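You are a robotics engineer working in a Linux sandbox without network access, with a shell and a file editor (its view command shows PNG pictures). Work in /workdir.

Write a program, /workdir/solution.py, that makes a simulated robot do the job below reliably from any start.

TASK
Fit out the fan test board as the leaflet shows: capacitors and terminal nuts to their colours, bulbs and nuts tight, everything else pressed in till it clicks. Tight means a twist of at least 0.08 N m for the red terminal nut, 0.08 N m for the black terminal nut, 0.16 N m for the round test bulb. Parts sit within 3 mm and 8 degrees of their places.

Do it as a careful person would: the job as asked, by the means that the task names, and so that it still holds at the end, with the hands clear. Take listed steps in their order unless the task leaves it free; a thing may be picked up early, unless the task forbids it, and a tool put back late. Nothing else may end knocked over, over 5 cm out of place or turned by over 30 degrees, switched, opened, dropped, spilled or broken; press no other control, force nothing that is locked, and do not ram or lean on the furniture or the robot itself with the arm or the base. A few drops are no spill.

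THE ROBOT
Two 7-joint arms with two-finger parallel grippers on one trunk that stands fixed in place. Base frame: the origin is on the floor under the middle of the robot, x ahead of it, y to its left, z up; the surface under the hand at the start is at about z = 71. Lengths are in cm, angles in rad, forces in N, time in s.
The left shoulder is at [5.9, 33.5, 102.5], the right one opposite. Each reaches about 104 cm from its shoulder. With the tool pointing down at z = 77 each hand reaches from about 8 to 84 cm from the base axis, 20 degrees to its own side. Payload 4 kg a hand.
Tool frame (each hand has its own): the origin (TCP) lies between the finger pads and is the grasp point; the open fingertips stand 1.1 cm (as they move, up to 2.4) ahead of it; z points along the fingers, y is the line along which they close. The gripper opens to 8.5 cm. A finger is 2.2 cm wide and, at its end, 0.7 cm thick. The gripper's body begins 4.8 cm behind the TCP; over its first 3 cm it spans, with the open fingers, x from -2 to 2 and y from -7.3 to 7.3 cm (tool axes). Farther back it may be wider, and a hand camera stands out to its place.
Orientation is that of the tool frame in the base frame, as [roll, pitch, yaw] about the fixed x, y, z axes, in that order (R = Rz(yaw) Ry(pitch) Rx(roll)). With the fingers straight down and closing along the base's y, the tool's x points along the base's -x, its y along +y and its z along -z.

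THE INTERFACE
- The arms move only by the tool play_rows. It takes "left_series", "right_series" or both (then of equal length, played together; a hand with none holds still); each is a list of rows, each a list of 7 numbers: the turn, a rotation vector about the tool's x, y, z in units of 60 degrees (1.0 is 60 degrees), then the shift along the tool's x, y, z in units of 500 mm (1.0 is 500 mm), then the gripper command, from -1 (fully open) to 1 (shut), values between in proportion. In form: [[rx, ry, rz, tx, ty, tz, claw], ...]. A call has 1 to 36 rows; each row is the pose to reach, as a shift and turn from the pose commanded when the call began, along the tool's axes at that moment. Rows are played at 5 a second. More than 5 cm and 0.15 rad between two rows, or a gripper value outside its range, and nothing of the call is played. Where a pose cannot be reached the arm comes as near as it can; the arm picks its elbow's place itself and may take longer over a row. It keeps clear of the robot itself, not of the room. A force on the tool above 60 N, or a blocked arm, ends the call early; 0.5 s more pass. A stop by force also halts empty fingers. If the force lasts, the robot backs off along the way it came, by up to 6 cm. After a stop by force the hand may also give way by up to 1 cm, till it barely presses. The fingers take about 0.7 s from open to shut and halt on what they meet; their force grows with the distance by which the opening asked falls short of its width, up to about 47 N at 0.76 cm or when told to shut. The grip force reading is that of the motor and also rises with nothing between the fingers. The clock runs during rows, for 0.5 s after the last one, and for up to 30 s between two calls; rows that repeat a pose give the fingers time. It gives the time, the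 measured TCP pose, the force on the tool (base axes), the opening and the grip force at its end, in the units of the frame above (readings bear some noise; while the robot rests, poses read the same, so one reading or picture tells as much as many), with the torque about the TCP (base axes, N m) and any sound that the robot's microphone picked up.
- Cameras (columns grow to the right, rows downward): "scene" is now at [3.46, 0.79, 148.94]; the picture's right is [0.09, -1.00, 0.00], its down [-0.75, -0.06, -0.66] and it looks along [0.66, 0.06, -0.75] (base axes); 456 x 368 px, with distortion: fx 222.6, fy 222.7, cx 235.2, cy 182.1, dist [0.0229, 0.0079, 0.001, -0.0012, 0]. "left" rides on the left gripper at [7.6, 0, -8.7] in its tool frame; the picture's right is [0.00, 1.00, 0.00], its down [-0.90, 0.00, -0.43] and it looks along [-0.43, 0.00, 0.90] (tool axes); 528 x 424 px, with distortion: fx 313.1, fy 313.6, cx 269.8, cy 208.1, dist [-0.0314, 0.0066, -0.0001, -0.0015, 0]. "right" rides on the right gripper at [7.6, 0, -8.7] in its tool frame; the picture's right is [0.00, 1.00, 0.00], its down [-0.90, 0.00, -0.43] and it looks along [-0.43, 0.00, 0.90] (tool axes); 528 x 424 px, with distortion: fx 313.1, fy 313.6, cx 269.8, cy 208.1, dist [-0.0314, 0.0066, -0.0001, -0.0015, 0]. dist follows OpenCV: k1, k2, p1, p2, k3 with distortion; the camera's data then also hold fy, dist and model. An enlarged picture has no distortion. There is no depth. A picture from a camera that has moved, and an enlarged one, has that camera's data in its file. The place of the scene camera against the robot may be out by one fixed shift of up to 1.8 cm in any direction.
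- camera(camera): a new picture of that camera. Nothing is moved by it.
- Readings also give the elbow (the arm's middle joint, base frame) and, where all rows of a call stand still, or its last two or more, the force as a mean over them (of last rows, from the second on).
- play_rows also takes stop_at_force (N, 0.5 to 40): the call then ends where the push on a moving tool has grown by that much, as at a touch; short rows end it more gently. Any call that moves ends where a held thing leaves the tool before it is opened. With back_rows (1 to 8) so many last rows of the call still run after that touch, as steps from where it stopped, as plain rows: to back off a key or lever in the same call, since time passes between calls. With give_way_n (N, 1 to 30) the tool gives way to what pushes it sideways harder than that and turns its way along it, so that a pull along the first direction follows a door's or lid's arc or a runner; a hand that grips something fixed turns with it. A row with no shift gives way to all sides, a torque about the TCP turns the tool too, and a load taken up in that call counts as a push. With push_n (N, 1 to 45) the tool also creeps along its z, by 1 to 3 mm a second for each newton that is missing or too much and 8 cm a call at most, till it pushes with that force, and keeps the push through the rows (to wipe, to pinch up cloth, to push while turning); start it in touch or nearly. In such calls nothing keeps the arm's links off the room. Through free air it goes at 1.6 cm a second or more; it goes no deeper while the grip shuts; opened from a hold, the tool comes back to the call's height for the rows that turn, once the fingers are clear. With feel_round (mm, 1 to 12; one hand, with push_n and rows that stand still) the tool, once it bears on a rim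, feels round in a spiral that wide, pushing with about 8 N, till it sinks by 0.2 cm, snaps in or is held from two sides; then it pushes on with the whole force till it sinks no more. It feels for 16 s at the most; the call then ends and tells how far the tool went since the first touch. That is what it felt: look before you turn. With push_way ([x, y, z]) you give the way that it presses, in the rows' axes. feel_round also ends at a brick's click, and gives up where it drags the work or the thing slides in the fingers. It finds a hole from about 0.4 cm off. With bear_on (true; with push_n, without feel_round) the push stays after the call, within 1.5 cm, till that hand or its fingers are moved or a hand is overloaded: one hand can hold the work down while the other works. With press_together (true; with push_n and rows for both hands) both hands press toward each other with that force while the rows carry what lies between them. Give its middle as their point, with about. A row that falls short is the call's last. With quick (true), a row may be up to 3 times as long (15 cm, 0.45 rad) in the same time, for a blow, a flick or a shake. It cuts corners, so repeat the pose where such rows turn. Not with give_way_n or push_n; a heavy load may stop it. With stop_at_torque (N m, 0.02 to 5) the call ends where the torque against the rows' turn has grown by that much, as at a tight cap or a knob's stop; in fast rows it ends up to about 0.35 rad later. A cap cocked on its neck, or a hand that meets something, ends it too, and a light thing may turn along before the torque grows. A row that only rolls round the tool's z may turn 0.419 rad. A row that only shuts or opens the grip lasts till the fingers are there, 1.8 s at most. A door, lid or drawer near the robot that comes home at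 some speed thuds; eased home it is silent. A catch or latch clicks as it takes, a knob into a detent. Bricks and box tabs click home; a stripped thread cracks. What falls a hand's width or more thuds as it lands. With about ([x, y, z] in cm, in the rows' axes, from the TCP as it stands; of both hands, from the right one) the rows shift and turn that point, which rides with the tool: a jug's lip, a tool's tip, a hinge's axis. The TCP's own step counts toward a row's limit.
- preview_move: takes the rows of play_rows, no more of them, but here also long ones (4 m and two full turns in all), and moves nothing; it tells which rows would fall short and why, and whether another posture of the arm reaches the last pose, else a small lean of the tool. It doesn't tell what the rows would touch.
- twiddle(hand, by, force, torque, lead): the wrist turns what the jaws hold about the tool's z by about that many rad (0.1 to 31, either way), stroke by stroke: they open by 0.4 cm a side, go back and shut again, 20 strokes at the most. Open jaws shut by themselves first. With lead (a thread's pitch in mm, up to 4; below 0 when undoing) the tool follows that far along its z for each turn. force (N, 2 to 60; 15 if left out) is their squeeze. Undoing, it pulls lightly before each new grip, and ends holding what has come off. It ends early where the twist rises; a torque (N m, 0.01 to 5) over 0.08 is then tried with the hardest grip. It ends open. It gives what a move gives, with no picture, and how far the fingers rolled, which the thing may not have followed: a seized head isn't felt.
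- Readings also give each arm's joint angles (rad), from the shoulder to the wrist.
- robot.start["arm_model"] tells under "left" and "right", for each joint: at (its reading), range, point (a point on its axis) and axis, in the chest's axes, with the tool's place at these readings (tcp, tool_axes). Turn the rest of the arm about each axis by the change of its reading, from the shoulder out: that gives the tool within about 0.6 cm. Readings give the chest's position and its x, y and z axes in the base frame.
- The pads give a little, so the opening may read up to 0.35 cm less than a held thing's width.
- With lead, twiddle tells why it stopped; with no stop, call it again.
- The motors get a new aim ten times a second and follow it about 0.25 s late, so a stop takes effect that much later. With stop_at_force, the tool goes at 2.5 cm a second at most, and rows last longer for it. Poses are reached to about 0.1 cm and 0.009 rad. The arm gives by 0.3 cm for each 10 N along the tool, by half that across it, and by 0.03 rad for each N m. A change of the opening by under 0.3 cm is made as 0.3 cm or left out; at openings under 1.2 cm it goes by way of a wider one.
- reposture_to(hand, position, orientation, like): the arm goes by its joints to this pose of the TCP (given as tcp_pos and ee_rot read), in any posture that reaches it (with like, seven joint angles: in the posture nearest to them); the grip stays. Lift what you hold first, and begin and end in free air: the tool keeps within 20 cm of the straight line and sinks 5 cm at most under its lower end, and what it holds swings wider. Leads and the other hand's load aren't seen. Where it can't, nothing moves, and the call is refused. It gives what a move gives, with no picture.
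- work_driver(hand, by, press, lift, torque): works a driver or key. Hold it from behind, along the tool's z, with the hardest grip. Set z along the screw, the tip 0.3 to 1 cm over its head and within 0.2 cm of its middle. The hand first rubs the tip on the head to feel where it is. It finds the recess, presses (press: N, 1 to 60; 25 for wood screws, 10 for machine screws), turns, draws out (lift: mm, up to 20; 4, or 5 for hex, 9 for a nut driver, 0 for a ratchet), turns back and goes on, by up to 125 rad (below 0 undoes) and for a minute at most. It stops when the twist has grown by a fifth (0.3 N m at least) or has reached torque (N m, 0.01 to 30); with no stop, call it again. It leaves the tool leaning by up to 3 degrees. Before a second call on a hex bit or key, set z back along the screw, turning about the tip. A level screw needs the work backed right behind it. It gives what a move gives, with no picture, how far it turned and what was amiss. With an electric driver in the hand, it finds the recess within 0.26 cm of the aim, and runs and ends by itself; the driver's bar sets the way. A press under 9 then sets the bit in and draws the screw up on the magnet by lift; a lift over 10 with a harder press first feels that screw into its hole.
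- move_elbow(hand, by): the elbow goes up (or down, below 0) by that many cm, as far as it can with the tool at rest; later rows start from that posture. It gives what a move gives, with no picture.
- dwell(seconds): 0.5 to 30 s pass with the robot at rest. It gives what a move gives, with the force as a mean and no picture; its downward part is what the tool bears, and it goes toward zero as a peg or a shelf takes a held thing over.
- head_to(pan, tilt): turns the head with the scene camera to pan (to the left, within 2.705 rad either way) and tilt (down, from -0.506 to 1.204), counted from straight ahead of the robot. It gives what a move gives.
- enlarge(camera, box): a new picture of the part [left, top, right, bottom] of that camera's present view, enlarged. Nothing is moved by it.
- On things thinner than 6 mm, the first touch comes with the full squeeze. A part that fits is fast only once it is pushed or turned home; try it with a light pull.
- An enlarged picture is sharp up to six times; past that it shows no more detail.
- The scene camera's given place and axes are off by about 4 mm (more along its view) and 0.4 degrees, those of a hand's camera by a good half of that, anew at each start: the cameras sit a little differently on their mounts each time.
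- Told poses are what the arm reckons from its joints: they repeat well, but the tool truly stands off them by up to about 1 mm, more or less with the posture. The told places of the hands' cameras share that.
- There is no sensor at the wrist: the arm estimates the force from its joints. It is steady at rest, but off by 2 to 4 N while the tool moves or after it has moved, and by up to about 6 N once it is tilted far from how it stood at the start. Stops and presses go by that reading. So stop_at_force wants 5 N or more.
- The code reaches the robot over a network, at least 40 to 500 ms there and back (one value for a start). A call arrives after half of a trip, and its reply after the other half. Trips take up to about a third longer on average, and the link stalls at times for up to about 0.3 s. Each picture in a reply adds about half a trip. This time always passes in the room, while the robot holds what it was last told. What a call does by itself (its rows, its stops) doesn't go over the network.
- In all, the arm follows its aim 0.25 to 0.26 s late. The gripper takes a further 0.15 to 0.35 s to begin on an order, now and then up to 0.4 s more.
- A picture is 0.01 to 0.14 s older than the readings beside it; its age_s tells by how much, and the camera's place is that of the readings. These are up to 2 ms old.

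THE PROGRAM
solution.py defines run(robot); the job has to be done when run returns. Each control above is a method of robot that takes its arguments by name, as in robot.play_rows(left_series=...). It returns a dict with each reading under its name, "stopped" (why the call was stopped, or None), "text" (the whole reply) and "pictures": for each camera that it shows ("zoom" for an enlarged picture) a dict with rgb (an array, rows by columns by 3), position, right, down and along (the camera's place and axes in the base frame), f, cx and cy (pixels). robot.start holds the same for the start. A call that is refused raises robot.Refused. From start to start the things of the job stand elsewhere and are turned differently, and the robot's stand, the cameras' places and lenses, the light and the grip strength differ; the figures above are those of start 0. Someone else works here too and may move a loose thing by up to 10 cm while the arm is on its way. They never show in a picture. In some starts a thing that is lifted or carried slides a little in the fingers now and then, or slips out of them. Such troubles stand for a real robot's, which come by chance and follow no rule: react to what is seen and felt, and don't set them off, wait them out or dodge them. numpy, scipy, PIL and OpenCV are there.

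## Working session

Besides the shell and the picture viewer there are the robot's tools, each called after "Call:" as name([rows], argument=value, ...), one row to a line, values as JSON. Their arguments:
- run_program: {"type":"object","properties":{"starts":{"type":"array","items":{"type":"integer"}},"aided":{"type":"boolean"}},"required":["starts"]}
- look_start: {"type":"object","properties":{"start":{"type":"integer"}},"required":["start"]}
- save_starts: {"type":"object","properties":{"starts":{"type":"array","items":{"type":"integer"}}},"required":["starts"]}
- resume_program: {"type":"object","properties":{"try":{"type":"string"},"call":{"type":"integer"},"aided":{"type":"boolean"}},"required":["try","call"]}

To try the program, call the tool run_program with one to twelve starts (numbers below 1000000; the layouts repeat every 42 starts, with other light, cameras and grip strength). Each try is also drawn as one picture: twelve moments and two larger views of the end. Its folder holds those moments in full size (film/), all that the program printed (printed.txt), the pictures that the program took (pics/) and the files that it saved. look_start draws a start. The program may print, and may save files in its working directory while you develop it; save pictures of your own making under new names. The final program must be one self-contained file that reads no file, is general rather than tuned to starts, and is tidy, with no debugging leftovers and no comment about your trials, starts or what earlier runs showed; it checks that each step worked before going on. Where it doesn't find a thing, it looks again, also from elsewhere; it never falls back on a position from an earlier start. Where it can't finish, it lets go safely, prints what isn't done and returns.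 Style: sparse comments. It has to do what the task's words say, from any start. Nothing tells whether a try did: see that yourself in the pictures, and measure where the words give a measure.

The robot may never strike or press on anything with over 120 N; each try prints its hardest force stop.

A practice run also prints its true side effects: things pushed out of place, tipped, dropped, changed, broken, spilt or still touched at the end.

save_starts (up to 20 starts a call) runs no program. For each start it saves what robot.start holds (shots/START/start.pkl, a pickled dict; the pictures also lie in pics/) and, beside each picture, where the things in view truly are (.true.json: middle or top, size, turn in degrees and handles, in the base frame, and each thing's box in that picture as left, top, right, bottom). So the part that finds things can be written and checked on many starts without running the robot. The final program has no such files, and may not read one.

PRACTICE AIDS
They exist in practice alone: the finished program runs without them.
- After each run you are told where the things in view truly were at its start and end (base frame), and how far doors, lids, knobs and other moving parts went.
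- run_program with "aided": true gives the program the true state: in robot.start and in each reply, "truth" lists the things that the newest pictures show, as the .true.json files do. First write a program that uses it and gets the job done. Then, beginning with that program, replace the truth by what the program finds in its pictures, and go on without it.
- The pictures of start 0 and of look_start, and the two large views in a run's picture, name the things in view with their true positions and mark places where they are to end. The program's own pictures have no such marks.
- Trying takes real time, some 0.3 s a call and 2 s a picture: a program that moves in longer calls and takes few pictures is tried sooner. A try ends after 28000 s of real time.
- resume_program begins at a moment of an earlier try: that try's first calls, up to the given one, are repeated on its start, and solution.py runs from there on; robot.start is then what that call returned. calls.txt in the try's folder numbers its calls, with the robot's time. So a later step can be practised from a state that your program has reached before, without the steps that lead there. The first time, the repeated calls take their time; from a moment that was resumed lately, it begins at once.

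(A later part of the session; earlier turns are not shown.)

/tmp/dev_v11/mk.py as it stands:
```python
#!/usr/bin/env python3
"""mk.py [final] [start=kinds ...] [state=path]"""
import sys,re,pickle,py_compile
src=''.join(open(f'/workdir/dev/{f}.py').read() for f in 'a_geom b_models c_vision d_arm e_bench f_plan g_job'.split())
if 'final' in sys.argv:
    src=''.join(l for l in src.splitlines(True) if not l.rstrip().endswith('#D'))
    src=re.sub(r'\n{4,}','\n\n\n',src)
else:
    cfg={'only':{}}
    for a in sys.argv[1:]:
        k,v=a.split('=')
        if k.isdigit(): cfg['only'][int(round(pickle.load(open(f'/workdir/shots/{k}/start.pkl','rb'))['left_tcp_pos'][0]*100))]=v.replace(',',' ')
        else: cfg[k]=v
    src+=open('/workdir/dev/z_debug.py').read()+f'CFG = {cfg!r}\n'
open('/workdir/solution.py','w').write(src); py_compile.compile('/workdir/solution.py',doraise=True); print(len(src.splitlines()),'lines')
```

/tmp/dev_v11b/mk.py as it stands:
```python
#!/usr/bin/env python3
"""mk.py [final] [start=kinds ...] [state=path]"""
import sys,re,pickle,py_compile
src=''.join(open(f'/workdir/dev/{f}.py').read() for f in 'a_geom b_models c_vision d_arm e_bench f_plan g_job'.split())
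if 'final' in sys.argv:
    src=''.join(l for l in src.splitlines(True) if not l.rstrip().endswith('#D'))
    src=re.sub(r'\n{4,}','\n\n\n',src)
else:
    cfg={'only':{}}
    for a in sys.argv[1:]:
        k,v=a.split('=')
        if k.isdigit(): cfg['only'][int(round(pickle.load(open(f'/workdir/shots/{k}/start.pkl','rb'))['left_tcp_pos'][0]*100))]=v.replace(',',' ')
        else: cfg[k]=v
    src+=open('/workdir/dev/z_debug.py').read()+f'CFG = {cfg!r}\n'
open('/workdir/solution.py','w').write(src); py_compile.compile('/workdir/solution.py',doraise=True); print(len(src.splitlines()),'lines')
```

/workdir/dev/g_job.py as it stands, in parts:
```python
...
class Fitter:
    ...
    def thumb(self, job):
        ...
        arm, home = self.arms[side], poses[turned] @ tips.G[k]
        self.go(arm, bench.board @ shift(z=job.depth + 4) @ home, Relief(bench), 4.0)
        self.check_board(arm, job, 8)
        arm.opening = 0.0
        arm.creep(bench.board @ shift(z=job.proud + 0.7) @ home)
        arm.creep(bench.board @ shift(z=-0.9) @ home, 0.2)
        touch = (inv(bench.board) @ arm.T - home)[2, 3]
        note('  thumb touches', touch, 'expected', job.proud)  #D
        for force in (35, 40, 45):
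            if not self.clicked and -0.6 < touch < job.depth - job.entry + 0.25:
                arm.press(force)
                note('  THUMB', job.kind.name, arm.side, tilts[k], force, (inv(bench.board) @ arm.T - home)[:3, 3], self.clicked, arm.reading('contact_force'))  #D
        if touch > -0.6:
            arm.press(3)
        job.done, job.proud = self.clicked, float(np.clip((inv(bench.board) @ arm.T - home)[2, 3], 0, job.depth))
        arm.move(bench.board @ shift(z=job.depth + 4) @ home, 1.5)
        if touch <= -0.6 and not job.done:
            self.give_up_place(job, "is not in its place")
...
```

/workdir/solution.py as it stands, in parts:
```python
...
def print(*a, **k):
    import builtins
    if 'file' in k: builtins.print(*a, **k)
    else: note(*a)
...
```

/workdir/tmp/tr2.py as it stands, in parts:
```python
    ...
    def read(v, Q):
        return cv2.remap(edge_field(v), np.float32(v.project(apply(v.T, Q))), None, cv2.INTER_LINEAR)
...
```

Call:
run_program(starts=[38,80,122,164])

```text
start 38: the program ran to its end; ended at 2171 s after 955 calls; force stops 0; side effects: none; picture: runs/035_start38/film.png
truly, at the start (base frame, cm): fan test board middle [55.5, -1.0, 74.7], turned -90.0 degrees; white rocker module middle [56.2, -32.1, 72.9], turned 169.0 degrees; white rocker module middle [36.6, -19.1, 72.9], turned 107.0 degrees; white rocker module middle [47.6, -33.6, 72.9], turned -94.0 degrees; white rocker module middle [34.5, -40.1, 72.5], turned 178.0 degrees; cream regulator module middle [48.4, -21.9, 73.7], turned -38.0 degrees; black regulator knob middle [38.6, -10.4, 71.9], turned 171.0 degrees; red neon lens middle [54.1, -25.2, 72.6], turned -175.0 degrees; white test capacitor middle [71.5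, -34.4, 72.2], turned -1.0 degrees; yellow test capacitor middle [67.7, -27.8, 72.2], turned -27.0 degrees; blue test capacitor middle [70.5, -28.0, 72.2], turned 165.0 degrees; green test capacitor middle [68.1, -39.2, 72.2], turned 28.0 degrees; porcelain fuse carrier middle [49.8, 39.5, 73.7], turned -89.0 degrees; porcelain fuse carrier middle [49.9, 31.5, 73.7], turned -89.0 degrees; porcelain fuse carrier middle [45.2, 23.2, 72.8], turned -61.0 degrees; black shorting link middle [47.2, 35.4, 72.5], turned 108.0 degrees
truly, at the end (base frame, cm): fan test board middle [55.5, -1.0, 74.7], turned -90.0 degrees; white rocker module middle [55.5, -1.4, 76.0], turned 90.0 degrees; white rocker module middle [55.4, -5.7, 76.0], turned 90.0 degrees; white rocker module middle [55.4, -10.0, 76.0], turned -90.0 degrees; white rocker module middle [55.4, -14.3, 76.0], turned -91.0 degrees; cream regulator module middle [55.5, 10.2, 76.3], turned -90.0 degrees; black regulator knob middle [55.5, 10.2, 78.0], turned -129.0 degrees; red neon lens middle [55.5, 4.0, 75.9], turned -71.0 degrees; white test capacitor middle [62.7, -1.4, 77.9], turned 177.0 degrees; yellow test capacitor middle [62.7, -5.7, 77.9], turned -36.0 degrees; blue test capacitor middle [62.6, -10.0, 77.9], turned 145.0 degrees; green test capacitor middle [62.6, -14.3, 77.9], turned -76.0 degrees; porcelain fuse carrier middle [48.3, 3.6, 77.7], turned 90.0 degrees; porcelain fuse carrier middle [48.3, 7.8, 77.7], turned -90.0 degrees; porcelain fuse carrier middle [48.3, 12.0, 77.6], turned 90.0 degrees; black shorting link middle [48.3, -1.4, 76.3], turned -90.0 degrees

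start 80: the program ran to its end; ended at 2222 s after 1033 calls; force stops 0; side effects: none; picture: runs/035_start80/film.png
truly, at the start (base frame, cm): fan test board middle [55.5, -1.0, 74.7], turned -90.0 degrees; white rocker module middle [56.2, -32.1, 72.9], turned 169.0 degrees; white rocker module middle [36.6, -19.1, 72.9], turned 107.0 degrees; white rocker module middle [47.6, -33.6, 72.9], turned -94.0 degrees; white rocker module middle [34.5, -40.1, 72.5], turned 178.0 degrees; cream regulator module middle [48.4, -21.9, 73.7], turned -38.0 degrees; black regulator knob middle [38.6, -10.4, 71.9], turned 171.0 degrees; red neon lens middle [54.1, -25.2, 72.6], turned -175.0 degrees; white test capacitor middle [71.5, -34.4, 72.2], turned -1.0 degrees; yellow test capacitor middle [67.7, -27.8, 72.2], turned -27.0 degrees; blue test capacitor middle [70.5, -28.0, 72.2], turned 165.0 degrees; green test capacitor middle [68.1, -39.2, 72.2], turned 28.0 degrees; porcelain fuse carrier middle [49.8, 39.5, 73.7], turned -89.0 degrees; porcelain fuse carrier middle [49.9, 31.5, 73.7], turned -89.0 degrees; porcelain fuse carrier middle [45.2, 23.2, 72.8], turned -61.0 degrees; black shorting link middle [47.2, 35.4, 72.5], turned 108.0 degrees
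truly, at the end (base frame, cm): fan test board middle [55.5, -1.0, 74.7], turned -90.0 degrees; white rocker module middle [55.5, -1.4, 76.0], turned 89.0 degrees; white rocker module middle [55.5, -5.7, 76.0], turned 89.0 degrees; white rocker module middle [55.4, -14.3, 76.0], turned -90.0 degrees; white rocker module middle [55.4, -10.0, 76.0], turned 90.0 degrees; cream regulator module middle [55.5, 10.2, 76.3], turned -90.0 degrees; black regulator knob middle [55.5, 10.2, 78.0], turned -26.0 degrees; red neon lens middle [55.5, 4.0, 75.9], turned 3.0 degrees; white test capacitor middle [62.7, -1.5, 77.9], turned -168.0 degrees; yellow test capacitor middle [62.6, -5.8, 77.9], turned -146.0 degrees; blue test capacitor middle [62.6, -10.1, 77.9], turned 38.0 degrees; green test capacitor middle [62.6, -14.4, 77.9], turned -31.0 degrees; porcelain fuse carrier middle [48.3, 7.8, 77.6], turned 90.0 degrees; porcelain fuse carrier middle [48.3, 3.6, 77.7], turned 90.0 degrees; porcelain fuse carrier middle [48.3, 12.0, 77.7], turned -90.0 degrees; black shorting link middle [48.3, -1.4, 76.3], turned -90.0 degrees

start 122: the program ran to its end; ended at 2313 s after 1315 calls; force stops 0; side effects: none; picture: runs/035_start122/film.png
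truly, at the start (base frame, cm): fan test board middle [55.5, -1.0, 74.7], turned -90.0 degrees; white rocker module middle [56.2, -32.1, 72.9], turned 169.0 degrees; white rocker module middle [36.6, -19.1, 72.9], turned 107.0 degrees; white rocker module middle [47.6, -33.6, 72.9], turned -94.0 degrees; white rocker module middle [34.5, -40.1, 72.5], turned 178.0 degrees; cream regulator module middle [48.4, -21.9, 73.7], turned -38.0 degrees; black regulator knob middle [38.6, -10.4, 71.9], turned 171.0 degrees; red neon lens middle [54.1, -25.2, 72.6], turned -175.0 degrees; white test capacitor middle [71.5, -34.4, 72.2], turned -1.0 degrees; yellow test capacitor middle [67.7, -27.8, 72.2], turned -27.0 degrees; blue test capacitor middle [70.5, -28.0, 72.2], turned 165.0 degrees; green test capacitor middle [68.1, -39.2, 72.2], turned 28.0 degrees; porcelain fuse carrier middle [49.8, 39.5, 73.7], turned -89.0 degrees; porcelain fuse carrier middle [49.9, 31.5, 73.7], turned -89.0 degrees; porcelain fuse carrier middle [45.2, 23.2, 72.8], turned -61.0 degrees; black shorting link middle [47.2, 35.4, 72.5], turned 108.0 degrees
truly, at the end (base frame, cm): fan test board middle [55.6, -1.1, 74.7], turned -90.0 degrees; white rocker module middle [55.6, -5.8, 75.9], turned -90.0 degrees; white rocker module middle [55.6, -10.1, 76.0], turned -90.0 degrees; white rocker module middle [55.6, -1.5, 76.0], turned 90.0 degrees; white rocker module middle [55.6, -14.4, 76.0], turned -90.0 degrees; cream regulator module middle [55.5, 10.1, 76.3], turned -90.0 degrees; black regulator knob middle [55.5, 10.1, 78.0], turned 53.0 degrees; red neon lens middle [55.6, 3.9, 75.9], turned -146.0 degrees; white test capacitor middle [62.8, -1.5, 77.9], turned 140.0 degrees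; yellow test capacitor middle [62.8, -5.7, 78.0], turned -145.0 degrees; blue test capacitor middle [62.8, -10.0, 78.0], turned -101.0 degrees; green test capacitor middle [62.8, -14.3, 77.9], turned -44.0 degrees; porcelain fuse carrier middle [48.4, 3.5, 77.7], turned 90.0 degrees; porcelain fuse carrier middle [48.4, 7.7, 77.7], turned -90.0 degrees; porcelain fuse carrier middle [48.4, 11.9, 77.7], turned 90.0 degrees; black shorting link middle [48.4, -1.5, 76.3], turned 90.0 degrees

start 164: the program ran to its end; ended at 2232 s after 1219 calls; force stops 2, the hardest at 60 N; side effects: none; picture: runs/035_start164/film.png
truly, at the start (base frame, cm): fan test board middle [55.5, -1.0, 74.7], turned -90.0 degrees; white rocker module middle [56.2, -32.1, 72.9], turned 169.0 degrees; white rocker module middle [36.6, -19.1, 72.9], turned 107.0 degrees; white rocker module middle [47.6, -33.6, 72.9], turned -94.0 degrees; white rocker module middle [34.5, -40.1, 72.5], turned 178.0 degrees; cream regulator module middle [48.4, -21.9, 73.7], turned -38.0 degrees; black regulator knob middle [38.6, -10.4, 71.9], turned 171.0 degrees; red neon lens middle [54.1, -25.2, 72.6], turned -175.0 degrees; white test capacitor middle [71.5, -34.4, 72.2], turned -1.0 degrees; yellow test capacitor middle [67.7, -27.8, 72.2], turned -27.0 degrees; blue test capacitor middle [70.5, -28.0, 72.2], turned 165.0 degrees; green test capacitor middle [68.1, -39.2, 72.2], turned 28.0 degrees; porcelain fuse carrier middle [49.8, 39.5, 73.7], turned -89.0 degrees; porcelain fuse carrier middle [49.9, 31.5, 73.7], turned -89.0 degrees; porcelain fuse carrier middle [45.2, 23.2, 72.8], turned -61.0 degrees; black shorting link middle [47.2, 35.4, 72.5], turned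 108.0 degrees
truly, at the end (base frame, cm): fan test board middle [55.5, -1.0, 74.7], turned -90.0 degrees; white rocker module middle [55.5, -1.4, 76.0], turned -90.0 degrees; white rocker module middle [55.5, -10.0, 76.0], turned -90.0 degrees; white rocker module middle [55.5, -5.7, 76.0], turned 90.0 degrees; white rocker module middle [55.5, -14.3, 76.0], turned -90.0 degrees; cream regulator module middle [55.5, 10.2, 76.3], turned -90.0 degrees; black regulator knob middle [55.5, 10.2, 78.0], turned -128.0 degrees; red neon lens middle [55.5, 4.0, 75.9], turned -116.0 degrees; white test capacitor middle [62.7, -1.4, 77.9], turned -32.0 degrees; yellow test capacitor middle [62.7, -5.7, 77.9], turned -146.0 degrees; blue test capacitor middle [62.7, -10.0, 77.9], turned 38.0 degrees; green test capacitor middle [62.7, -14.3, 77.9], turned -45.0 degrees; porcelain fuse carrier middle [48.3, 3.6, 77.7], turned -90.0 degrees; porcelain fuse carrier middle [48.3, 7.8, 77.7], turned 90.0 degrees; porcelain fuse carrier middle [48.4, 12.0, 77.7], turned -90.0 degrees; black shorting link middle [48.3, -1.4, 76.3], turned 90.0 degrees
```

```bash
cd /workdir && for r in runs/035_*; do echo == $r; grep -E "SETBACK|Not done|Traceback" $r/log.txt | cut -c1-130; grep SCREWED $r/log.txt | awk '{printf "%s/%s ", $(NF-1), $NF}'; echo; grep THUMB $r/log.txt | cut -c1-170; done
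```

```text
== runs/035_start122
  603.6 SETBACK the white capacitor slipped
  796.8 SETBACK the blue capacitor slipped
37.64/True 37.63/True 17.99/True 16.99/True 
  263.5   THUMB rocker left 0 35 [ 0.05 -0.08 -0.1 ] True [-1.5  3.1 33.8]
  397.5   THUMB rocker right 0 35 [ 0.02  0.12 -0.06] True [-4.1 -0.5 33.6]
  487.7   THUMB knob left 0 35 [ 0.06 -0.01 -0.07] True [-2.9  2.9 33.6]
 1241.7   THUMB link right 0 35 [0.01 0.03 0.02] True [-1.7 -2.8 34.8]
== runs/035_start164
37.63/True 37.4/True 17.26/True 17.23/True 
  212.6   THUMB rocker left 0 35 [ 0.11 -0.08 -0.12] True [-4.3  1.  32.4]
  292.8   THUMB rocker left 0 35 [ 0.01  0.11 -0.05] True [-1.1  0.8  1.9]
  377.9   THUMB rocker right 0 35 [ 0.01  0.06 -0.06] True [-4.6 -2.3 33.8]
  430.3   THUMB rocker right 0 35 [-0.08  0.04 -0.05] True [-0.1 -0.7  1.8]
  782.2   THUMB yellow capacitor right 0 35 [ 0.16 -0.12 -0.04] True [-3.9 -3.2 32.7]
== runs/035_start38
 1118.7 SETBACK the fuse is not where it was
41.81/True 38.05/True 17.92/True 17.27/True 
  218.6   THUMB rocker left 0 35 [ 0.04 -0.09 -0.1 ] True [-2.   0.  27.8]
  312.0   THUMB rocker right 0 35 [-0.04  0.03 -0.07] True [-3.4 -2.3 32.2]
  393.1   THUMB rocker left 0 35 [-0.01 -0.05 -0.09] True [-2.3  2.9 32.6]
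 1018.4   THUMB green capacitor right 0 35 [ 0.09 -0.24 -0.04] True [-3.8 -1.  33. ]
 1381.6   THUMB link left 0 35 [-0.02  0.01 -0.  ] True [-1.5  2.5 32.4]
== runs/035_start80
  238.7 SETBACK the rocker slipped
  951.6 SETBACK the green capacitor slipped
  999.2 SETBACK the green capacitor slipped
 1040.4 SETBACK the fingers missed the green capacitor
41.25/True 38.1/True 17.39/True 17.29/True 
  211.8   THUMB rocker left 0 35 [-0.02  0.02 -0.05] True [-2.1  2.8 29.1]
  350.8   THUMB rocker right 0 35 [ 0.01  0.04 -0.02] True [-2.6 -2.3 33. ]
  471.1   THUMB rocker left 0 35 [ 0.09 -0.06 -0.05] True [-3.3  5.7 33.2]
  581.2   THUMB knob left 0 35 [ 0.04 -0.   -0.06] True [-3.1  2.4 34.1]
  755.5   THUMB white capacitor left 0 35 [ 0.2  -0.05 -0.03] True [-2.3  3.3 30.3]
 1461.2   THUMB link right 0 35 [0.01 0.09 0.02] True [-0.6 -1.2 34.1]
```

```bash
cd /workdir && cat dev/d_arm.py
```

```text
# ---------------------------------------------------------------- arms

class Setback(Exception):
    """A step did not work; the part is to be tried afresh."""


class Missing(Setback):
    """A part is nowhere to be seen."""


def zyz(R):
    return (np.arctan2(R[..., 1, 2], R[..., 0, 2]), np.arccos(R[..., 2, 2].clip(-1, 1)),
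            np.arctan2(R[..., 2, 1], -R[..., 2, 0]))


class Linkage:
    """Closed-form kinematics of one arm, taken as ball, hinge and ball."""

    SWIVELS = np.radians([0, 12, 24, 36, 48, 60, 72])

    def __init__(self, model, chest):
        points, axes = np.array(model["point"]), np.array(model["axis"])
        self.shoulder = np.array([*points[0, :2], points[1, 2]]) + chest
        self.side = np.sign(self.shoulder[1])
        self.upper, self.fore = np.linalg.norm(points[3] - points[1]), np.linalg.norm(points[5] - points[3])
        self.hand = np.linalg.norm(model["tcp"] - points[5])
        self.limits = np.array(model["range"])[:, 1]
        R, self.signs = np.eye(3), []
        for k, (axis, q) in enumerate(zip(axes, model["at"])):
            self.signs.append(np.sign((R.T @ axis)[1 if k % 2 else 2]))
            R = turn(unit(axis) * q) @ R
        self.signs = np.array(self.signs)
        self.mount = R.T @ np.array(model["tool_axes"]).T

    def forward(self, q):
        """The tool's pose, the elbow and the wrist."""
        R, frames = np.eye(3), []
        for k in range(7):
            R = R @ about(EY if k % 2 else EZ, q[..., k] * self.signs[k])
            frames.append(R)
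        elbow = self.shoulder + frames[2][..., 2] * self.upper
        wrist = elbow + frames[4][..., 2] * self.fore
        return pose(R @ self.mount, wrist + R[..., 2] * self.hand), elbow, wrist

    def is_usual(self, q):
        """Whether the joints stand as solve would have them: the wrist not folded over, the shoulder not wound up."""
        return q[5] * self.signs[5] > -0.7 and q[1] * self.signs[1] > -0.3 and np.all(np.abs(q[[0, 2]]) < 2.9)

    def is_steady(self, T):
        """For each tool pose, whether the wrist keeps clear of where it would flip round."""
        q, strain = self.solve(T)
        return (strain < 0.85) & (q[:, 5] * self.signs[5] > 0.5)

    def solve(self, T):
        """For each tool pose, the easiest joint angles and their strain; 1 or more is out of reach."""
        T = np.asarray(T).reshape(-1, 1, 4, 4)
        line = T[..., :3, 3] - T[..., :3, 2] * self.hand - self.shoulder
        length = np.linalg.norm(line, axis=-1, keepdims=True)
        span, line = length.clip(20, self.upper + self.fore - 0.01), line / length
        up = unit(EZ - line * line[..., 2:])
        out = np.cos(self.SWIVELS)[:, None] * up + np.sin(self.SWIVELS)[:, None] * self.side * np.cross(up, line)
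        cos = (self.upper ** 2 + span ** 2 - self.fore ** 2) / (2 * self.upper * span)
        u = line * cos + out * np.sqrt(1 - cos ** 2)
        f, n = unit(line * span - u * self.upper), np.cross(out, line)
        U, F = (np.stack([np.cross(n, a), n, a], -1) for a in (u, f))
        q = np.stack([*zyz(U), np.arccos((u * f).sum(-1).clip(-1, 1)),
                      *zyz(np.swapaxes(F, -1, -2) @ T[..., :3, :3] @ self.mount.T)], -1) * self.signs
        room = self.limits - np.abs(q)
        strain = np.max([(length[..., 0] - self.upper - self.fore + 5.5) / 4 + 0 * room[..., 0],
                         (0.45 - room[..., 5]) / 0.35, (0.6 - np.abs(q[..., 5])) / 0.35, (0.4 - room[..., 3]) / 0.3,
                         (0.65 - room[..., 6]) / 0.45, (0.65 - room[..., 4]) / 0.4, (0.5 - room[..., 1]) / 0.4,
                         (0.35 - np.abs(q[..., 1])) / 0.25], 0).clip(0)
        best = (strain + 0.5 * (self.SWIVELS - 0.1) ** 2).argmin(1)
        rows = np.arange(len(q))
        return q[rows, best], strain[rows, best]


FINGERS_DOWN = np.diag([1.0, -1, -1])
ROW_SHIFT, ROW_TURN = 4.0, 0.13


def line_to(start, goal, step=ROW_SHIFT):
    length, turned = gap(start, goal)
    n = int(max(length / step, turned / ROW_TURN)) + 1
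    return [between(start, goal, k / n) for k in range(1, n + 1)]


class Arm:
    """An arm with its gripper and its camera. Part and grasp tell what it holds, and how; sight is the picture
    that the grasp was measured in, and doubt what has happened since."""

    def __init__(self, robot, side, readings):
        self.robot, self.side, self.readings = robot, side, readings
        self.link = Linkage(robot.start["arm_model"][side], np.array(robot.start["chest position"]))
        self.lens = robot.start["pictures"][side]
        self.mount, self.balance = inv(self.T) @ told_pose(self.lens), np.ones(3)
        self.rest = pose(FINGERS_DOWN, (36, 48 * self.link.side, 102))
        self.opening = 8.5
        self.part = self.grasp = self.planned = self.sight = self.doubt = None

    def reading(self, name):
        return np.array(self.readings[f"{self.side}_{name}"])

    @property
    def T(self):
        return pose(Rotation.from_euler("xyz", self.reading("ee_rot")).as_matrix(), self.reading("tcp_pos"))

    @property
    def width(self):
        return float(self.reading("gripper_width"))

    @property
    def roll_left(self):
        """How much farther the wrist can safely roll clockwise."""
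        return self.link.limits[6] - 0.3 - self.reading("joint angles")[6] * self.link.signs[6]

    @property
    def load(self):
        """The pose of the held part."""
        return self.T @ inv(self.grasp.G)

    @property
    def pinches(self):
        return self.width > max(0.5, self.opening + 0.15, self.grasp.width - 1.3)

    @property
    def blind(self):
        return hand_shape(round(self.width, 1)), self.T

    def call(self, control, **arguments):
        try:
            reply = getattr(self.robot, control)(**arguments)
        except self.robot.Refused as refusal:
            note('REFUSED', control, refusal)  #D
            raise Setback(f"{control} was refused: {refusal}") from None
        self.readings.update(reply)
        called(self, control, arguments, reply)  #D
        self.readings["clicked"] |= any(sound in str(reply.get("heard")) for sound in ("snap", "click"))
        if self.part and (not self.pinches or "left the tool" in str(reply["stopped"])):
            raise Setback(f"the {self.part.kind.name} slipped")
        return reply

    def play(self, poses, **options):
        """Takes the tool through the poses; gives why it did not get to the end, or None."""
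        for k in range(0, len(poses), 36):
            steps = inv(self.T) @ np.array(poses[k:k + 36])
            rows = np.c_[rotvec(steps[:, :3, :3]) / (60 * DEG), steps[:, :3, 3] / 50,
                         np.full(len(steps), 1 - min(self.opening, 8.5) / 4.25)]
            reply = self.call("play_rows", **{self.side + "_series": rows.tolist()}, **options)
            if reply["stopped"] or any("out of reach" in key for key in reply):
                return reply["stopped"] or "out of reach"
        return None

    def move(self, goal, step=ROW_SHIFT, **options):
        return self.play(line_to(self.T, goal, step), **options)

    def creep(self, goal, step=0.5, force=8):
        """Goes straight to the goal or till it touches something; tells whether it got there."""
        return not self.move(goal, step, stop_at_force=force) or gap(self.T, goal)[0] < 0.25

    def grip(self, opening):
        self.opening = opening
        self.play([self.T])

    def push(self, force, poses, **options):
        """Goes through the poses while pressing straight down."""
        return self.play(poses, push_n=force, push_way=(-self.T[2, :3]).tolist(), **options)

    def press(self, force):
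        """Presses on the spot, giving way sideways so that nothing gets cocked."""
        self.push(force, [self.T] * 8, give_way_n=3)

    def is_held_down(self):
        """Pulls lightly; tells whether what is in the fingers stayed where it is."""
        low = self.T
        self.move(moved(low, 0.5 * EZ), 0.15)
        note('  PULL rose', self.T[2, 3] - low[2, 3], self.reading('contact_force'))  #D
        if self.T[2, 3] - low[2, 3] > 0.22:
            return False
        self.move(moved(self.T, -0.4 * EZ), 0.2)
        return True

    def lower_load(self, by):
        """Takes the held part to hang lower in the fingers than was thought."""
        T, view = moved(self.load, -by * EZ), self.sight[0]
        self.grasp = Grasps(inv(T) @ self.T, self.grasp.width, self.grasp.flaw)
        self.sight = view, view.T @ inv(self.T @ self.mount) @ T

    def cloud(self):
        clouds = [hand_cloud(round(2 * w) / 2, 0.0) for w in (self.width, self.width if self.part else self.opening)]
        if self.part:
            clouds.append(apply(inv(self.grasp.G), self.part.shape.points))
        return np.float32(np.vstack(clouds))

    def path(self, goal, relief):
        """Poses along which the joints turn evenly, raised so as to pass over everything."""
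        start, share = self.T, np.linspace(0, 1, 61)
        joints = self.reading("joint angles")
        swept = self.link.forward(joints + share[:, None] * (self.link.solve(goal)[0][0] - joints))[0]
        first, last = inv(swept[0]) @ start, inv(swept[-1]) @ goal
        P = np.array([T @ between(first, last, t) for T, t in zip(swept, share)])
        if self.part:  # away from the table's edges, in case the part slips
            inland = P.copy()
            inland[:, :2, 3] = np.maximum(P[:, :2, 3], np.minimum(P[[0, -1], :2, 3].min(0), relief.inland))
            P = inland if self.link.solve(inland)[1].max() <= max(0.85, self.link.solve(P)[1].max()) else P
        run = np.cumsum([0] + [np.dot(gap(A, B), (1, 12)) for A, B in zip(P, P[1:])])
        least = P[:, 2, 3] + relief.lift(P, self.cloud())
        P[:, 2, 3] = np.maximum(P[:, 2, 3], ((least - 1e3 * (least < P[:, 2, 3] + 1e-3))
                                             - 0.7 * (np.abs(run - run[:, None]) - 1).clip(0)).max(1))
        rows = np.cumsum([0] + [max(np.divide(gap(A, B), (ROW_SHIFT, ROW_TURN))) + 1e-6 for A, B in zip(P, P[1:])])
        marks = np.interp(np.linspace(0, rows[-1], int(rows[-1]) + 2), rows, np.arange(len(P)) * (1 - 1e-9))
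        poses = [between(P[int(m)], P[int(m) + 1], m % 1) for m in marks]
        if gap(start, P[0])[0] > 0.3:
            poses = line_to(start, P[0], 3) + poses
        return poses + line_to(P[-1], goal, 2)

    def travel(self, goal, relief):
        """Goes to the goal through free air; tells whether it got there."""
        for attempt in range(3):
            if attempt == 2 or not self.link.is_usual(self.reading("joint angles")):
                self.unwind(goal, relief)
            why = self.play(self.path(goal, relief))
            if why and why != "out of reach":
                raise Setback(f"the {self.side} arm was stopped on its way: {why}")
            if np.all(np.less(gap(self.T, goal), (0.6, 0.04))):
                return True
        return False

    def unwind(self, goal, relief):
        """Changes, well above the bench, to the posture that suits the goal."""
        def aloft(T):
            return moved(T, EZ * relief.lift(T, self.cloud(), 9))

        self.move(aloft(self.T))
        self.move(aloft(moved(self.T, (self.rest - self.T)[:3, 3] * 0.5)))
        goal = aloft(goal)
        with contextlib.suppress(self.robot.Refused):
            self.readings.update(self.robot.reposture_to(
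                hand=self.side, position=goal[:3, 3].tolist(), like=self.link.solve(goal)[0][0].tolist(),
                orientation=Rotation.from_matrix(goal[:3, :3]).as_euler("xyz").tolist()))
        note('UNWIND', self.side, gap(self.T, goal), self.reading('joint angles'), self.link.solve(goal))  #D

    def rise(self, relief):
        """Goes straight up till the hand and its load are above whatever is near."""
        lift = relief.lift(self.T, self.cloud(), 0.5)
        if lift > 0.2:
            self.move(moved(self.T, EZ * lift), 1.5)

    def park(self, relief):
        if gap(self.T, self.rest)[0] > 3:
            self.travel(self.rest, relief)

    def viewpoint(self, eye, target, relief, roll=0):
        """A tool pose with the camera at or near eye and the target well clear of the fingers in its picture."""
        eyes = eye + np.outer(np.arange(0, 25, 4), unit((self.link.shoulder - eye) * (1, 1, 0)))
        R = np.array([swing(EZ, target - e) for e in eyes])[:, None] @ yaws(10) @ swing([0, -0.25, 1], EZ)
        tools = (pose(R, eyes[:, None]) @ inv(self.mount)).reshape(-1, 4, 4)
        strain = self.link.solve(tools)[1]
        turned = np.arccos((tools[:, :3, 0] @ about(EZ, roll * DEG)[:, 0]).clip(-1, 1))
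        cost = 2 * strain + 10 * (strain > 0.85) + turned + 0.5 * np.repeat(np.arange(len(eyes)), 36)
        handy = np.argsort(cost)[:40]
        lift = relief.lift(tools[handy], self.cloud())
        k = (cost[handy] + 0.5 * lift).argmin()
        return moved(tools[handy[k]], EZ * lift[k])

    def view(self, centre=None, radius=0.0, blinds=()):
        """A picture from the hand: all of it, or an enlarged one of what lies within radius of centre."""
        if centre is None:
            picture = self.call("camera", camera=self.side)["pictures"][self.side]
        else:
            x, y, depth = apply(inv(self.T @ self.mount), centre)
            scale, size = self.lens["f"] / max(depth, 1), np.array(self.lens["rgb"].shape[1::-1])
            half = size * np.clip(radius * scale / size[1], 1 / 12, 1 / 2)
            middle = np.clip((x * scale + self.lens["cx"], y * scale + self.lens["cy"]), half, size - half)
            box = [int(v) for v in (*(middle - half), *(middle + half))]
            picture = self.call("enlarge", camera=self.side, box=box)["pictures"]["zoom"]
        return View(picture, self.T @ self.mount, self.balance, [self.blind, *blinds])
```

```bash
cd /workdir && grep -n -i -E "force" runs/035_start164/mycalls.txt | grep -v "stop_at_force" | head -10 | cut -c1-400; echo; awk '$1>280 && $1<296' runs/035_start164/mycalls.txt | cut -c1-330; echo; awk '$1>280 && $1<296' runs/035_start164/log.txt | cut -c1-200; cat dev/z_debug.py | sed -n 1,72p
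```

```text
86:  292.8 play_rows {'left_series': 8, 'push_n': 35, 'push_way': [-0.0, -0.0, 1.0], 'give_way_n': 3} p [55.45, -5.57, 79.87] F [-1.1, 0.8, 1.9] M [-0.11, -0.11, -0.07] w 0.0 32.1 q [0.539, 1.007, -0.279, 1.075, 0.264, 1.093, 2.328] stopped in row 7 (left hand): the force on the tool passed its limit at 60 N (the readings are from after the  {'heard': 'snap'}
140:  430.3 play_rows {'right_series': 8, 'push_n': 35, 'push_way': [0.0, 0.0, 1.0], 'give_way_n': 3} p [55.38, -14.26, 79.86] F [-0.1, -0.7, 1.8] M [0.19, 0.19, 0.07] w 0.0 32.5 q [0.606, 0.806, 0.415, 1.557, -0.396, 0.855, -1.621] stopped in row 7 (right hand): the force on the tool passed its limit at 60 N (the readings are from after the {'heard': 'snap'}

  280.3 play_rows {'left_series': 8, 'push_n': 3, 'push_way': [-0.0, 0.01, 1.0], 'give_way_n': 3} p [55.44, -5.71, 78.66] F [1.9, -2.2, 3.3] M [-0.02, -0.23, -0.09] w 2.2 39.5 q [0.543, 1.016, -0.258, 1.093, 0.243, 1.052, 2.328]  
  282.3 play_rows {'left_series': 1} p [55.43, -5.7, 78.65] F [-1.4, -0.4, 1.4] M [0.07, -0.23, -0.07] w 2.87 0.0 q [0.543, 1.016, -0.26, 1.093, 0.243, 1.052, 2.328]  
  283.9 play_rows {'left_series': 4} p [55.31, -5.56, 80.64] F [-1.7, 1.4, 0.6] M [-0.22, -0.16, -0.13] w 2.87 0.0 q [0.538, 0.991, -0.269, 1.077, 0.236, 1.098, 2.334]  
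  286.2 play_rows {'left_series': 4} p [55.41, -5.68, 84.89] F [-0.4, 0.3, 0.4] M [-0.12, -0.01, -0.05] w 4.0 0.0 q [0.548, 0.948, -0.276, 1.025, 0.241, 1.199, 2.339]  
  288.8 play_rows {'left_series': 8, 'stop_at_force': 8} p [55.4, -5.64, 81.0] F [-1.2, -0.2, 1.4] M [0.04, -0.1, -0.06] w 0.0 32.8 q [0.545, 0.995, -0.274, 1.059, 0.257, 1.122, 2.337]  
  290.9 play_rows {'left_series': 10, 'stop_at_force': 8} p [55.38, -5.65, 80.34] F [-0.5, -1.1, 3.6] M [0.25, 0.06, -0.04] w 0.0 32.0 q [0.545, 1.004, -0.274, 1.065, 0.26, 1.108, 2.334] stopped in row 7 (left hand): the force on the tool changed by as much as was asked; the commanded pose now li 
  292.8 play_rows {'left_series': 8, 'push_n': 35, 'push_way': [-0.0, -0.0, 1.0], 'give_way_n': 3} p [55.45, -5.57, 79.87] F [-1.1, 0.8, 1.9] M [-0.11, -0.11, -0.07] w 0.0 32.1 q [0.539, 1.007, -0.279, 1.075, 0.264, 1.093, 2.328] stopped in row 7 (left hand): the force on the tool passed its limit at 60 N (the readings are from 
  295.1 play_rows {'left_series': 8, 'push_n': 3, 'push_way': [-0.0, 0.0, 1.0], 'give_way_n': 3} p [55.46, -5.58, 79.87] F [-0.9, 0.6, 2.4] M [-0.09, -0.12, -0.06] w 0.0 32.1 q [0.539, 1.005, -0.279, 1.075, 0.264, 1.091, 2.328]  

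  280.3   in hand 0.63 touched touched [0.52 0.52] [13.9] [ 0.01  0.   -0.01] [ 0.1  0.1 -0. ] 
  286.2   board 0.59 [ 0.03 -0.05  0.02] 0.0
  290.9   thumb touches 0.42 expected 0.35
  292.8     ! left play_rows stopped in row 7 (left hand): the force on the tool passed its limit at 60 N (the readings are from after the  {'heard': 'snap'}
  292.8   THUMB rocker left 0 35 [ 0.01  0.11 -0.05] True [-1.1  0.8  1.9]


# DEBUG
import os, pickle, sys, time, glob, traceback
np.set_printoptions(suppress=True, precision=2, linewidth=250)
STATE = dict(calls=0, time=0.0, snaps=0, log=None, robot=None)
def eul(T): return Rotation.from_matrix(T[:3, :3]).as_euler('xyz', degrees=True).round(1)
def note(*a):
    if STATE['log']:
        print(f"{STATE['time']:7.1f}", *[round(float(x), 2) if isinstance(x, (float, np.floating)) else x for x in a], file=STATE['log'], flush=True)
def begin(robot):
    STATE.update(log=open('log.txt', 'w'), calls_log=open('mycalls.txt', 'w'), robot=robot, time=robot.start['time'], t0=time.time())
    os.makedirs('dbg', exist_ok=True)
    for side in ('left', 'right'):
        if side not in robot.start.get('pictures', {}):
            robot.start.setdefault('pictures', {})[side] = robot.camera(camera=side)['pictures'][side]
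def called(arm, control, arguments, reply):
    STATE['time'] = reply.get('time', STATE['time'])
    if control in ('camera', 'enlarge'):
        STATE['truth'] = reply.get('truth'); return
    extra = {k: v for k, v in reply.items() if not k.startswith(('time', 'stopped', 'stops so far', 'text', 'pictures', 'truth', 'chest', 'head', 'left_', 'right_', 'left joints allow', 'right joints allow'))}
    args = {k: (len(v) if k.endswith('series') else np.round(v, 2).tolist() if not isinstance(v, str) else v) for k, v in arguments.items()}
    r = lambda n: reply.get(arm.side + '_' + n)
    print(f"{STATE['time']:7.1f}", control, args, 'p', r('tcp_pos'), 'F', r('contact_force'), 'M', r('moment'), 'w', r('gripper_width'), r('grasp_force'), 'q', r('joint angles'), (reply['stopped'] or '')[:110], extra or '', file=STATE['calls_log'], flush=True)
    if (extra and extra != {'heard': 'snap'} and 'sank and bears' not in str(reply['stopped'])) or (reply['stopped'] and not any(w in reply['stopped'] for w in ('as much as was asked', 'sank and bears'))): note('    !', arm.side, control, (reply['stopped'] or '')[:110], extra or '')
def plan_note(job, step):
    if step.action:
        tool = None if step.T is None else step.T @ step.grasp.G
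        note(' >', step.action, step.arm.side, round(float(step.cost), 1), 'w', step.grasp and float(step.grasp.width), '' if tool is None else (tool[:3, 3].round(1), 'tilt', round(angle(tool[:3, 2], -EZ) / DEG)), step.slack)
def snap(tag, views, items, others=None):
    for v in views:
        im = np.clip(v.rgb[..., ::-1], 0, 255).astype('u1').copy()
        for sh, T in items:
            if sh is LEAFLET: continue
            seen = open_edges(sh, T, v, in_line(sh, T, v, items if others is None else others), 1); P, M, role, _ = sh.contour(apply(inv(T), v.eye)); role = np.minimum(role, seen); seen = role > 0
            for q, r in zip(v.project(apply(T, P[seen])), role[seen]):
                cv2.circle(im, (int(q[0] * 16), int(q[1] * 16)), 16 if len(views) == 1 else 8, [0, (255, 255, 0), (0, 255, 255), (0, 255, 0)][r], -1, cv2.LINE_AA, 4)
        STATE['snaps'] += 1
        name = f"dbg/{STATE['time']:06.1f}_{STATE['snaps']:03d}_{tag}"
        cv2.imwrite(name + '.jpg', im)
        if len(views) == 1 or tag == 'inspect':
            names = {id(k.shape): k.name for k in KINDS.values()}; names.update({id(BOARD): 'board', id(LEAFLET): 'leaflet', id(MATS['left']): 'left', id(MATS['right']): 'right'})
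            blind = lambda s: names.get(id(s)) or next(round(w / 10, 1) for w in range(90) if hand_shape.cache_info() and abs(s.corners[0][:, 1].max() + w / 20) < 0.03)
            pickle.dump(dict(png=cv2.imencode('.jpg', np.clip(v.rgb, 0, 255).astype('u1'), [1, 97])[1], f=v.f, centre=v.centre, T=v.T, blinds=[(blind(s), T) for s, T in v.blinds], items=[(names[id(s)], T) for s, T in items], others=[(names[id(s)], T) for s, T in others or []], truth=STATE.get('truth')), open(name + '.pkl', 'wb'))
def dump(f):
    b = f.bench
    return dict(board=b.board, origin=b.origin, leaflet=b.leaflet, mats=b.mats, parts=[(p.T, p.bay, p.last_seen, p.setbacks) for p in b.parts], jobs=[(None if j.part is None else b.parts.index(j.part), j.done) for j in f.jobs], arms=[(a.mount, a.balance, a.opening, a.lens | dict(rgb=a.lens['rgb'].shape)) for a in f.arms], job=None, time=STATE['time'])
def checkpoint(f, job):
    k = (f.jobs + [None]).index(job)
    note('=====', k, job, 'cpu', round(time.process_time()), 'real', round(time.time() - STATE['t0']))
    pickle.dump(dump(f), open(f'dbg/state{k:02d}.pkl', 'wb'))
def restore(f):
    if not CFG.get('state') or f.robot.start['time'] < 1: return False
    d, b = pickle.load(open(CFG['state'], 'rb')), f.bench
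    b.board, b.origin, b.mats = d['board'], d['origin'], d['mats']
    b.leaflet = d.get('leaflet', moved(b.origin, LEAFLET_PLACE))
    for p, v in zip(b.parts, d['parts']): p.T, p.bay, p.last_seen, p.setbacks = v
    for j, (k, done) in zip(f.jobs, d['jobs']): j.part, j.done = None if k is None else b.parts[k], done
    for a, v in zip(f.arms, d['arms']): a.mount, a.balance, a.opening = v[:3]
    return True
def skip(job):
    only = CFG.get('only', {}).get(int(round(STATE['robot'].start['left_tcp_pos'][0] * 100)))
    return job.done or (only is not None and not any(w in job.kind.name for w in only.split()))
_run = run
def run(robot):
    try: _run(robot)
    except Exception: note(traceback.format_exc()); print('CRASH', traceback.format_exc()[-300:])
    note('END cpu', round(time.process_time()), 'real', round(time.time() - STATE['t0']))
def print(*a, **k):
    import builtins
    if 'file' in k: builtins.print(*a, **k)
    else: note(*a)
```

```bash
cd /workdir && cat runs/0{29,30,31,34,35}_*/log.txt | grep THUMB | awk '{k=$3; if($4=="capacitor"){k="cap"; f=$7} else {f=$6}; r=($0 ~ /True/)?"click":"no"; print k, f, r}' | sort | uniq -c; echo; grep -l "passed its limit" runs/0{2,3}*/mycalls.txt | while read f; do echo $f; grep "passed its limit" $f | cut -c1-130; done; echo; cat runs/0{29,30,31,34,35}_*/log.txt | grep PUSHED | awk '{k=$3; if($4=="capacitor"){k="cap"}; r=($0 ~ /True/)?"click":"no"; print k, r}' | sort | uniq -c
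```

```text
     31 cap 35 click
      4 cap 35 no
      4 cap 45 click
      1 fuse 35 click
     20 knob 35 click
      2 knob 35 no
      2 knob 45 click
      3 lens 35 no
      3 lens 45 no
     33 link 35 click
      3 link 35 no
      3 link 45 click
     14 regulator 35 click
      4 regulator 35 no
      3 regulator 45 click
      1 regulator 45 no
     88 rocker 35 click
      1 rocker 35 no
      1 rocker 45 click

runs/020_start11/mycalls.txt
 2751.5 play_rows {'left_series': 13, 'push_n': 7, 'push_way': [-0.73, -0.02, 0.69]} p [63.6, 13.72, 80.46] F [-4.2, 0.2, 2.4] M [
runs/021_start3/mycalls.txt
  281.5 play_rows {'left_series': 8, 'push_n': 45, 'push_way': [-0.28, -0.01, 0.96], 'give_way_n': 3} p [70.86, -5.76, 80.0] F [-0
  375.7 play_rows {'right_series': 8, 'push_n': 35, 'push_way': [-0.0, 0.0, 1.0], 'give_way_n': 3} p [70.43, -9.92, 79.86] F [-0.3
runs/021_start5/mycalls.txt
  208.4 play_rows {'left_series': 8, 'push_n': 35, 'push_way': [-0.0, 0.0, 1.0], 'give_way_n': 3} p [65.56, 8.61, 79.89] F [-0.3, 
runs/022_start54/mycalls.txt
 1078.5 play_rows {'left_series': 8, 'push_n': 45, 'push_way': [-0.53, -0.01, 0.85], 'give_way_n': 3} p [77.16, -0.17, 82.8] F [0.
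runs/022_start56/mycalls.txt
  980.1 play_rows {'right_series': 8, 'push_n': 35, 'push_way': [0.0, 0.0, 1.0], 'give_way_n': 3} p [67.71, -14.32, 82.6] F [0.4, 
runs/023_start20/mycalls.txt
  199.1 play_rows {'right_series': 8, 'push_n': 35, 'push_way': [-0.0, 0.01, 1.0], 'give_way_n': 3} p [70.49, -6.44, 79.86] F [-0.
runs/023_start30/mycalls.txt
  790.7 play_rows {'left_series': 8, 'push_n': 35, 'push_way': [-0.01, 0.0, 1.0], 'give_way_n': 3} p [67.72, 8.47, 82.69] F [-0.4,
runs/026_start110/mycalls.txt
  269.3 play_rows {'left_series': 8, 'push_n': 35, 'push_way': [0.0, 0.0, 1.0], 'give_way_n': 3} p [52.84, 9.26, 79.88] F [-0.9, -
runs/026_start71/mycalls.txt
  851.7 play_rows {'right_series': 8, 'push_n': 35, 'push_way': [-0.01, -0.0, 1.0], 'give_way_n': 3} p [67.86, -15.66, 82.65] F [-
runs/029_start126/mycalls.txt
  858.5 play_rows {'right_series': 8, 'push_n': 35, 'push_way': [0.0, 0.0, 1.0], 'give_way_n': 3} p [67.58, -9.91, 82.56] F [-1.0,
runs/029_start136/mycalls.txt
  762.3 play_rows {'right_series': 8, 'push_n': 35, 'push_way': [-0.25, -0.0, 0.97], 'give_way_n': 3} p [78.15, -15.72, 82.85] F [
runs/029_start138/mycalls.txt
  449.0 play_rows {'left_series': 8, 'push_n': 45, 'push_way': [-0.01, 0.02, 1.0], 'give_way_n': 3} p [70.55, 20.34, 80.56] F [-0.
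  903.0 play_rows {'right_series': 8, 'push_n': 35, 'push_way': [-0.25, 0.0, 0.97], 'give_way_n': 3} p [78.33, -4.35, 82.79] F [-1
runs/029_start140/mycalls.txt
  677.4 play_rows {'right_series': 7, 'stop_at_force': 8} p [78.56, -6.93, 75.6] F [-0.6, -0.3, 0.2] M [-0.05, -0.11, 0.11] w 5.6 
runs/035_start164/mycalls.txt
  292.8 play_rows {'left_series': 8, 'push_n': 35, 'push_way': [-0.0, -0.0, 1.0], 'give_way_n': 3} p [55.45, -5.57, 79.87] F [-1.1
  430.3 play_rows {'right_series': 8, 'push_n': 35, 'push_way': [0.0, 0.0, 1.0], 'give_way_n': 3} p [55.38, -14.26, 79.86] F [-0.1

    125 cap click
     36 cap no
    120 fuse click
      3 fuse no
     19 knob click
     22 knob no
     36 lens click
      3 lens no
     46 link click
     36 link no
     22 regulator click
     20 regulator no
     75 rocker click
     89 rocker no
```

```bash
cd /workdir && python3 - <<'E'
p='dev/g_job.py'; s=open(p).read()
a="        for force in (35, 40, 45):\n"
b="        for force in (18, 28, 37, 45, 25, 45):  # rises gently; only the last press has a run-up\n"
assert s.count(a)==1
open(p,'w').write(s.replace(a,b))
E
python3 dev/mk.py && python3 -c "import ast;ast.parse(open('solution.py').read());print('ok')"; ls runs | sed 's/.*start//' | sort -n | uniq | tr '\n' ' '; df -h /workdir | tail -1
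```

```text
2709 lines
ok
0 1 2 3 4 5 6 7 8 9 10 11 12 13 14 15 16 17 18 19 20 21 22 23 24 25 26 27 28 29 30 31 32 33 34 35 36 37 38 39 40 41 42 44 45 50 52 54 55 56 57 58 59 60 64 68 70 71 72 80 110 122 126 127 128 129 130 131 132 133 134 135 136 137 138 139 140 141 142 143 144 145 146 147 148 149 150 151 152 153 154 155 156 157 164 182 190 196 /dev/vda        252G  7.9G   74G  10% /
```

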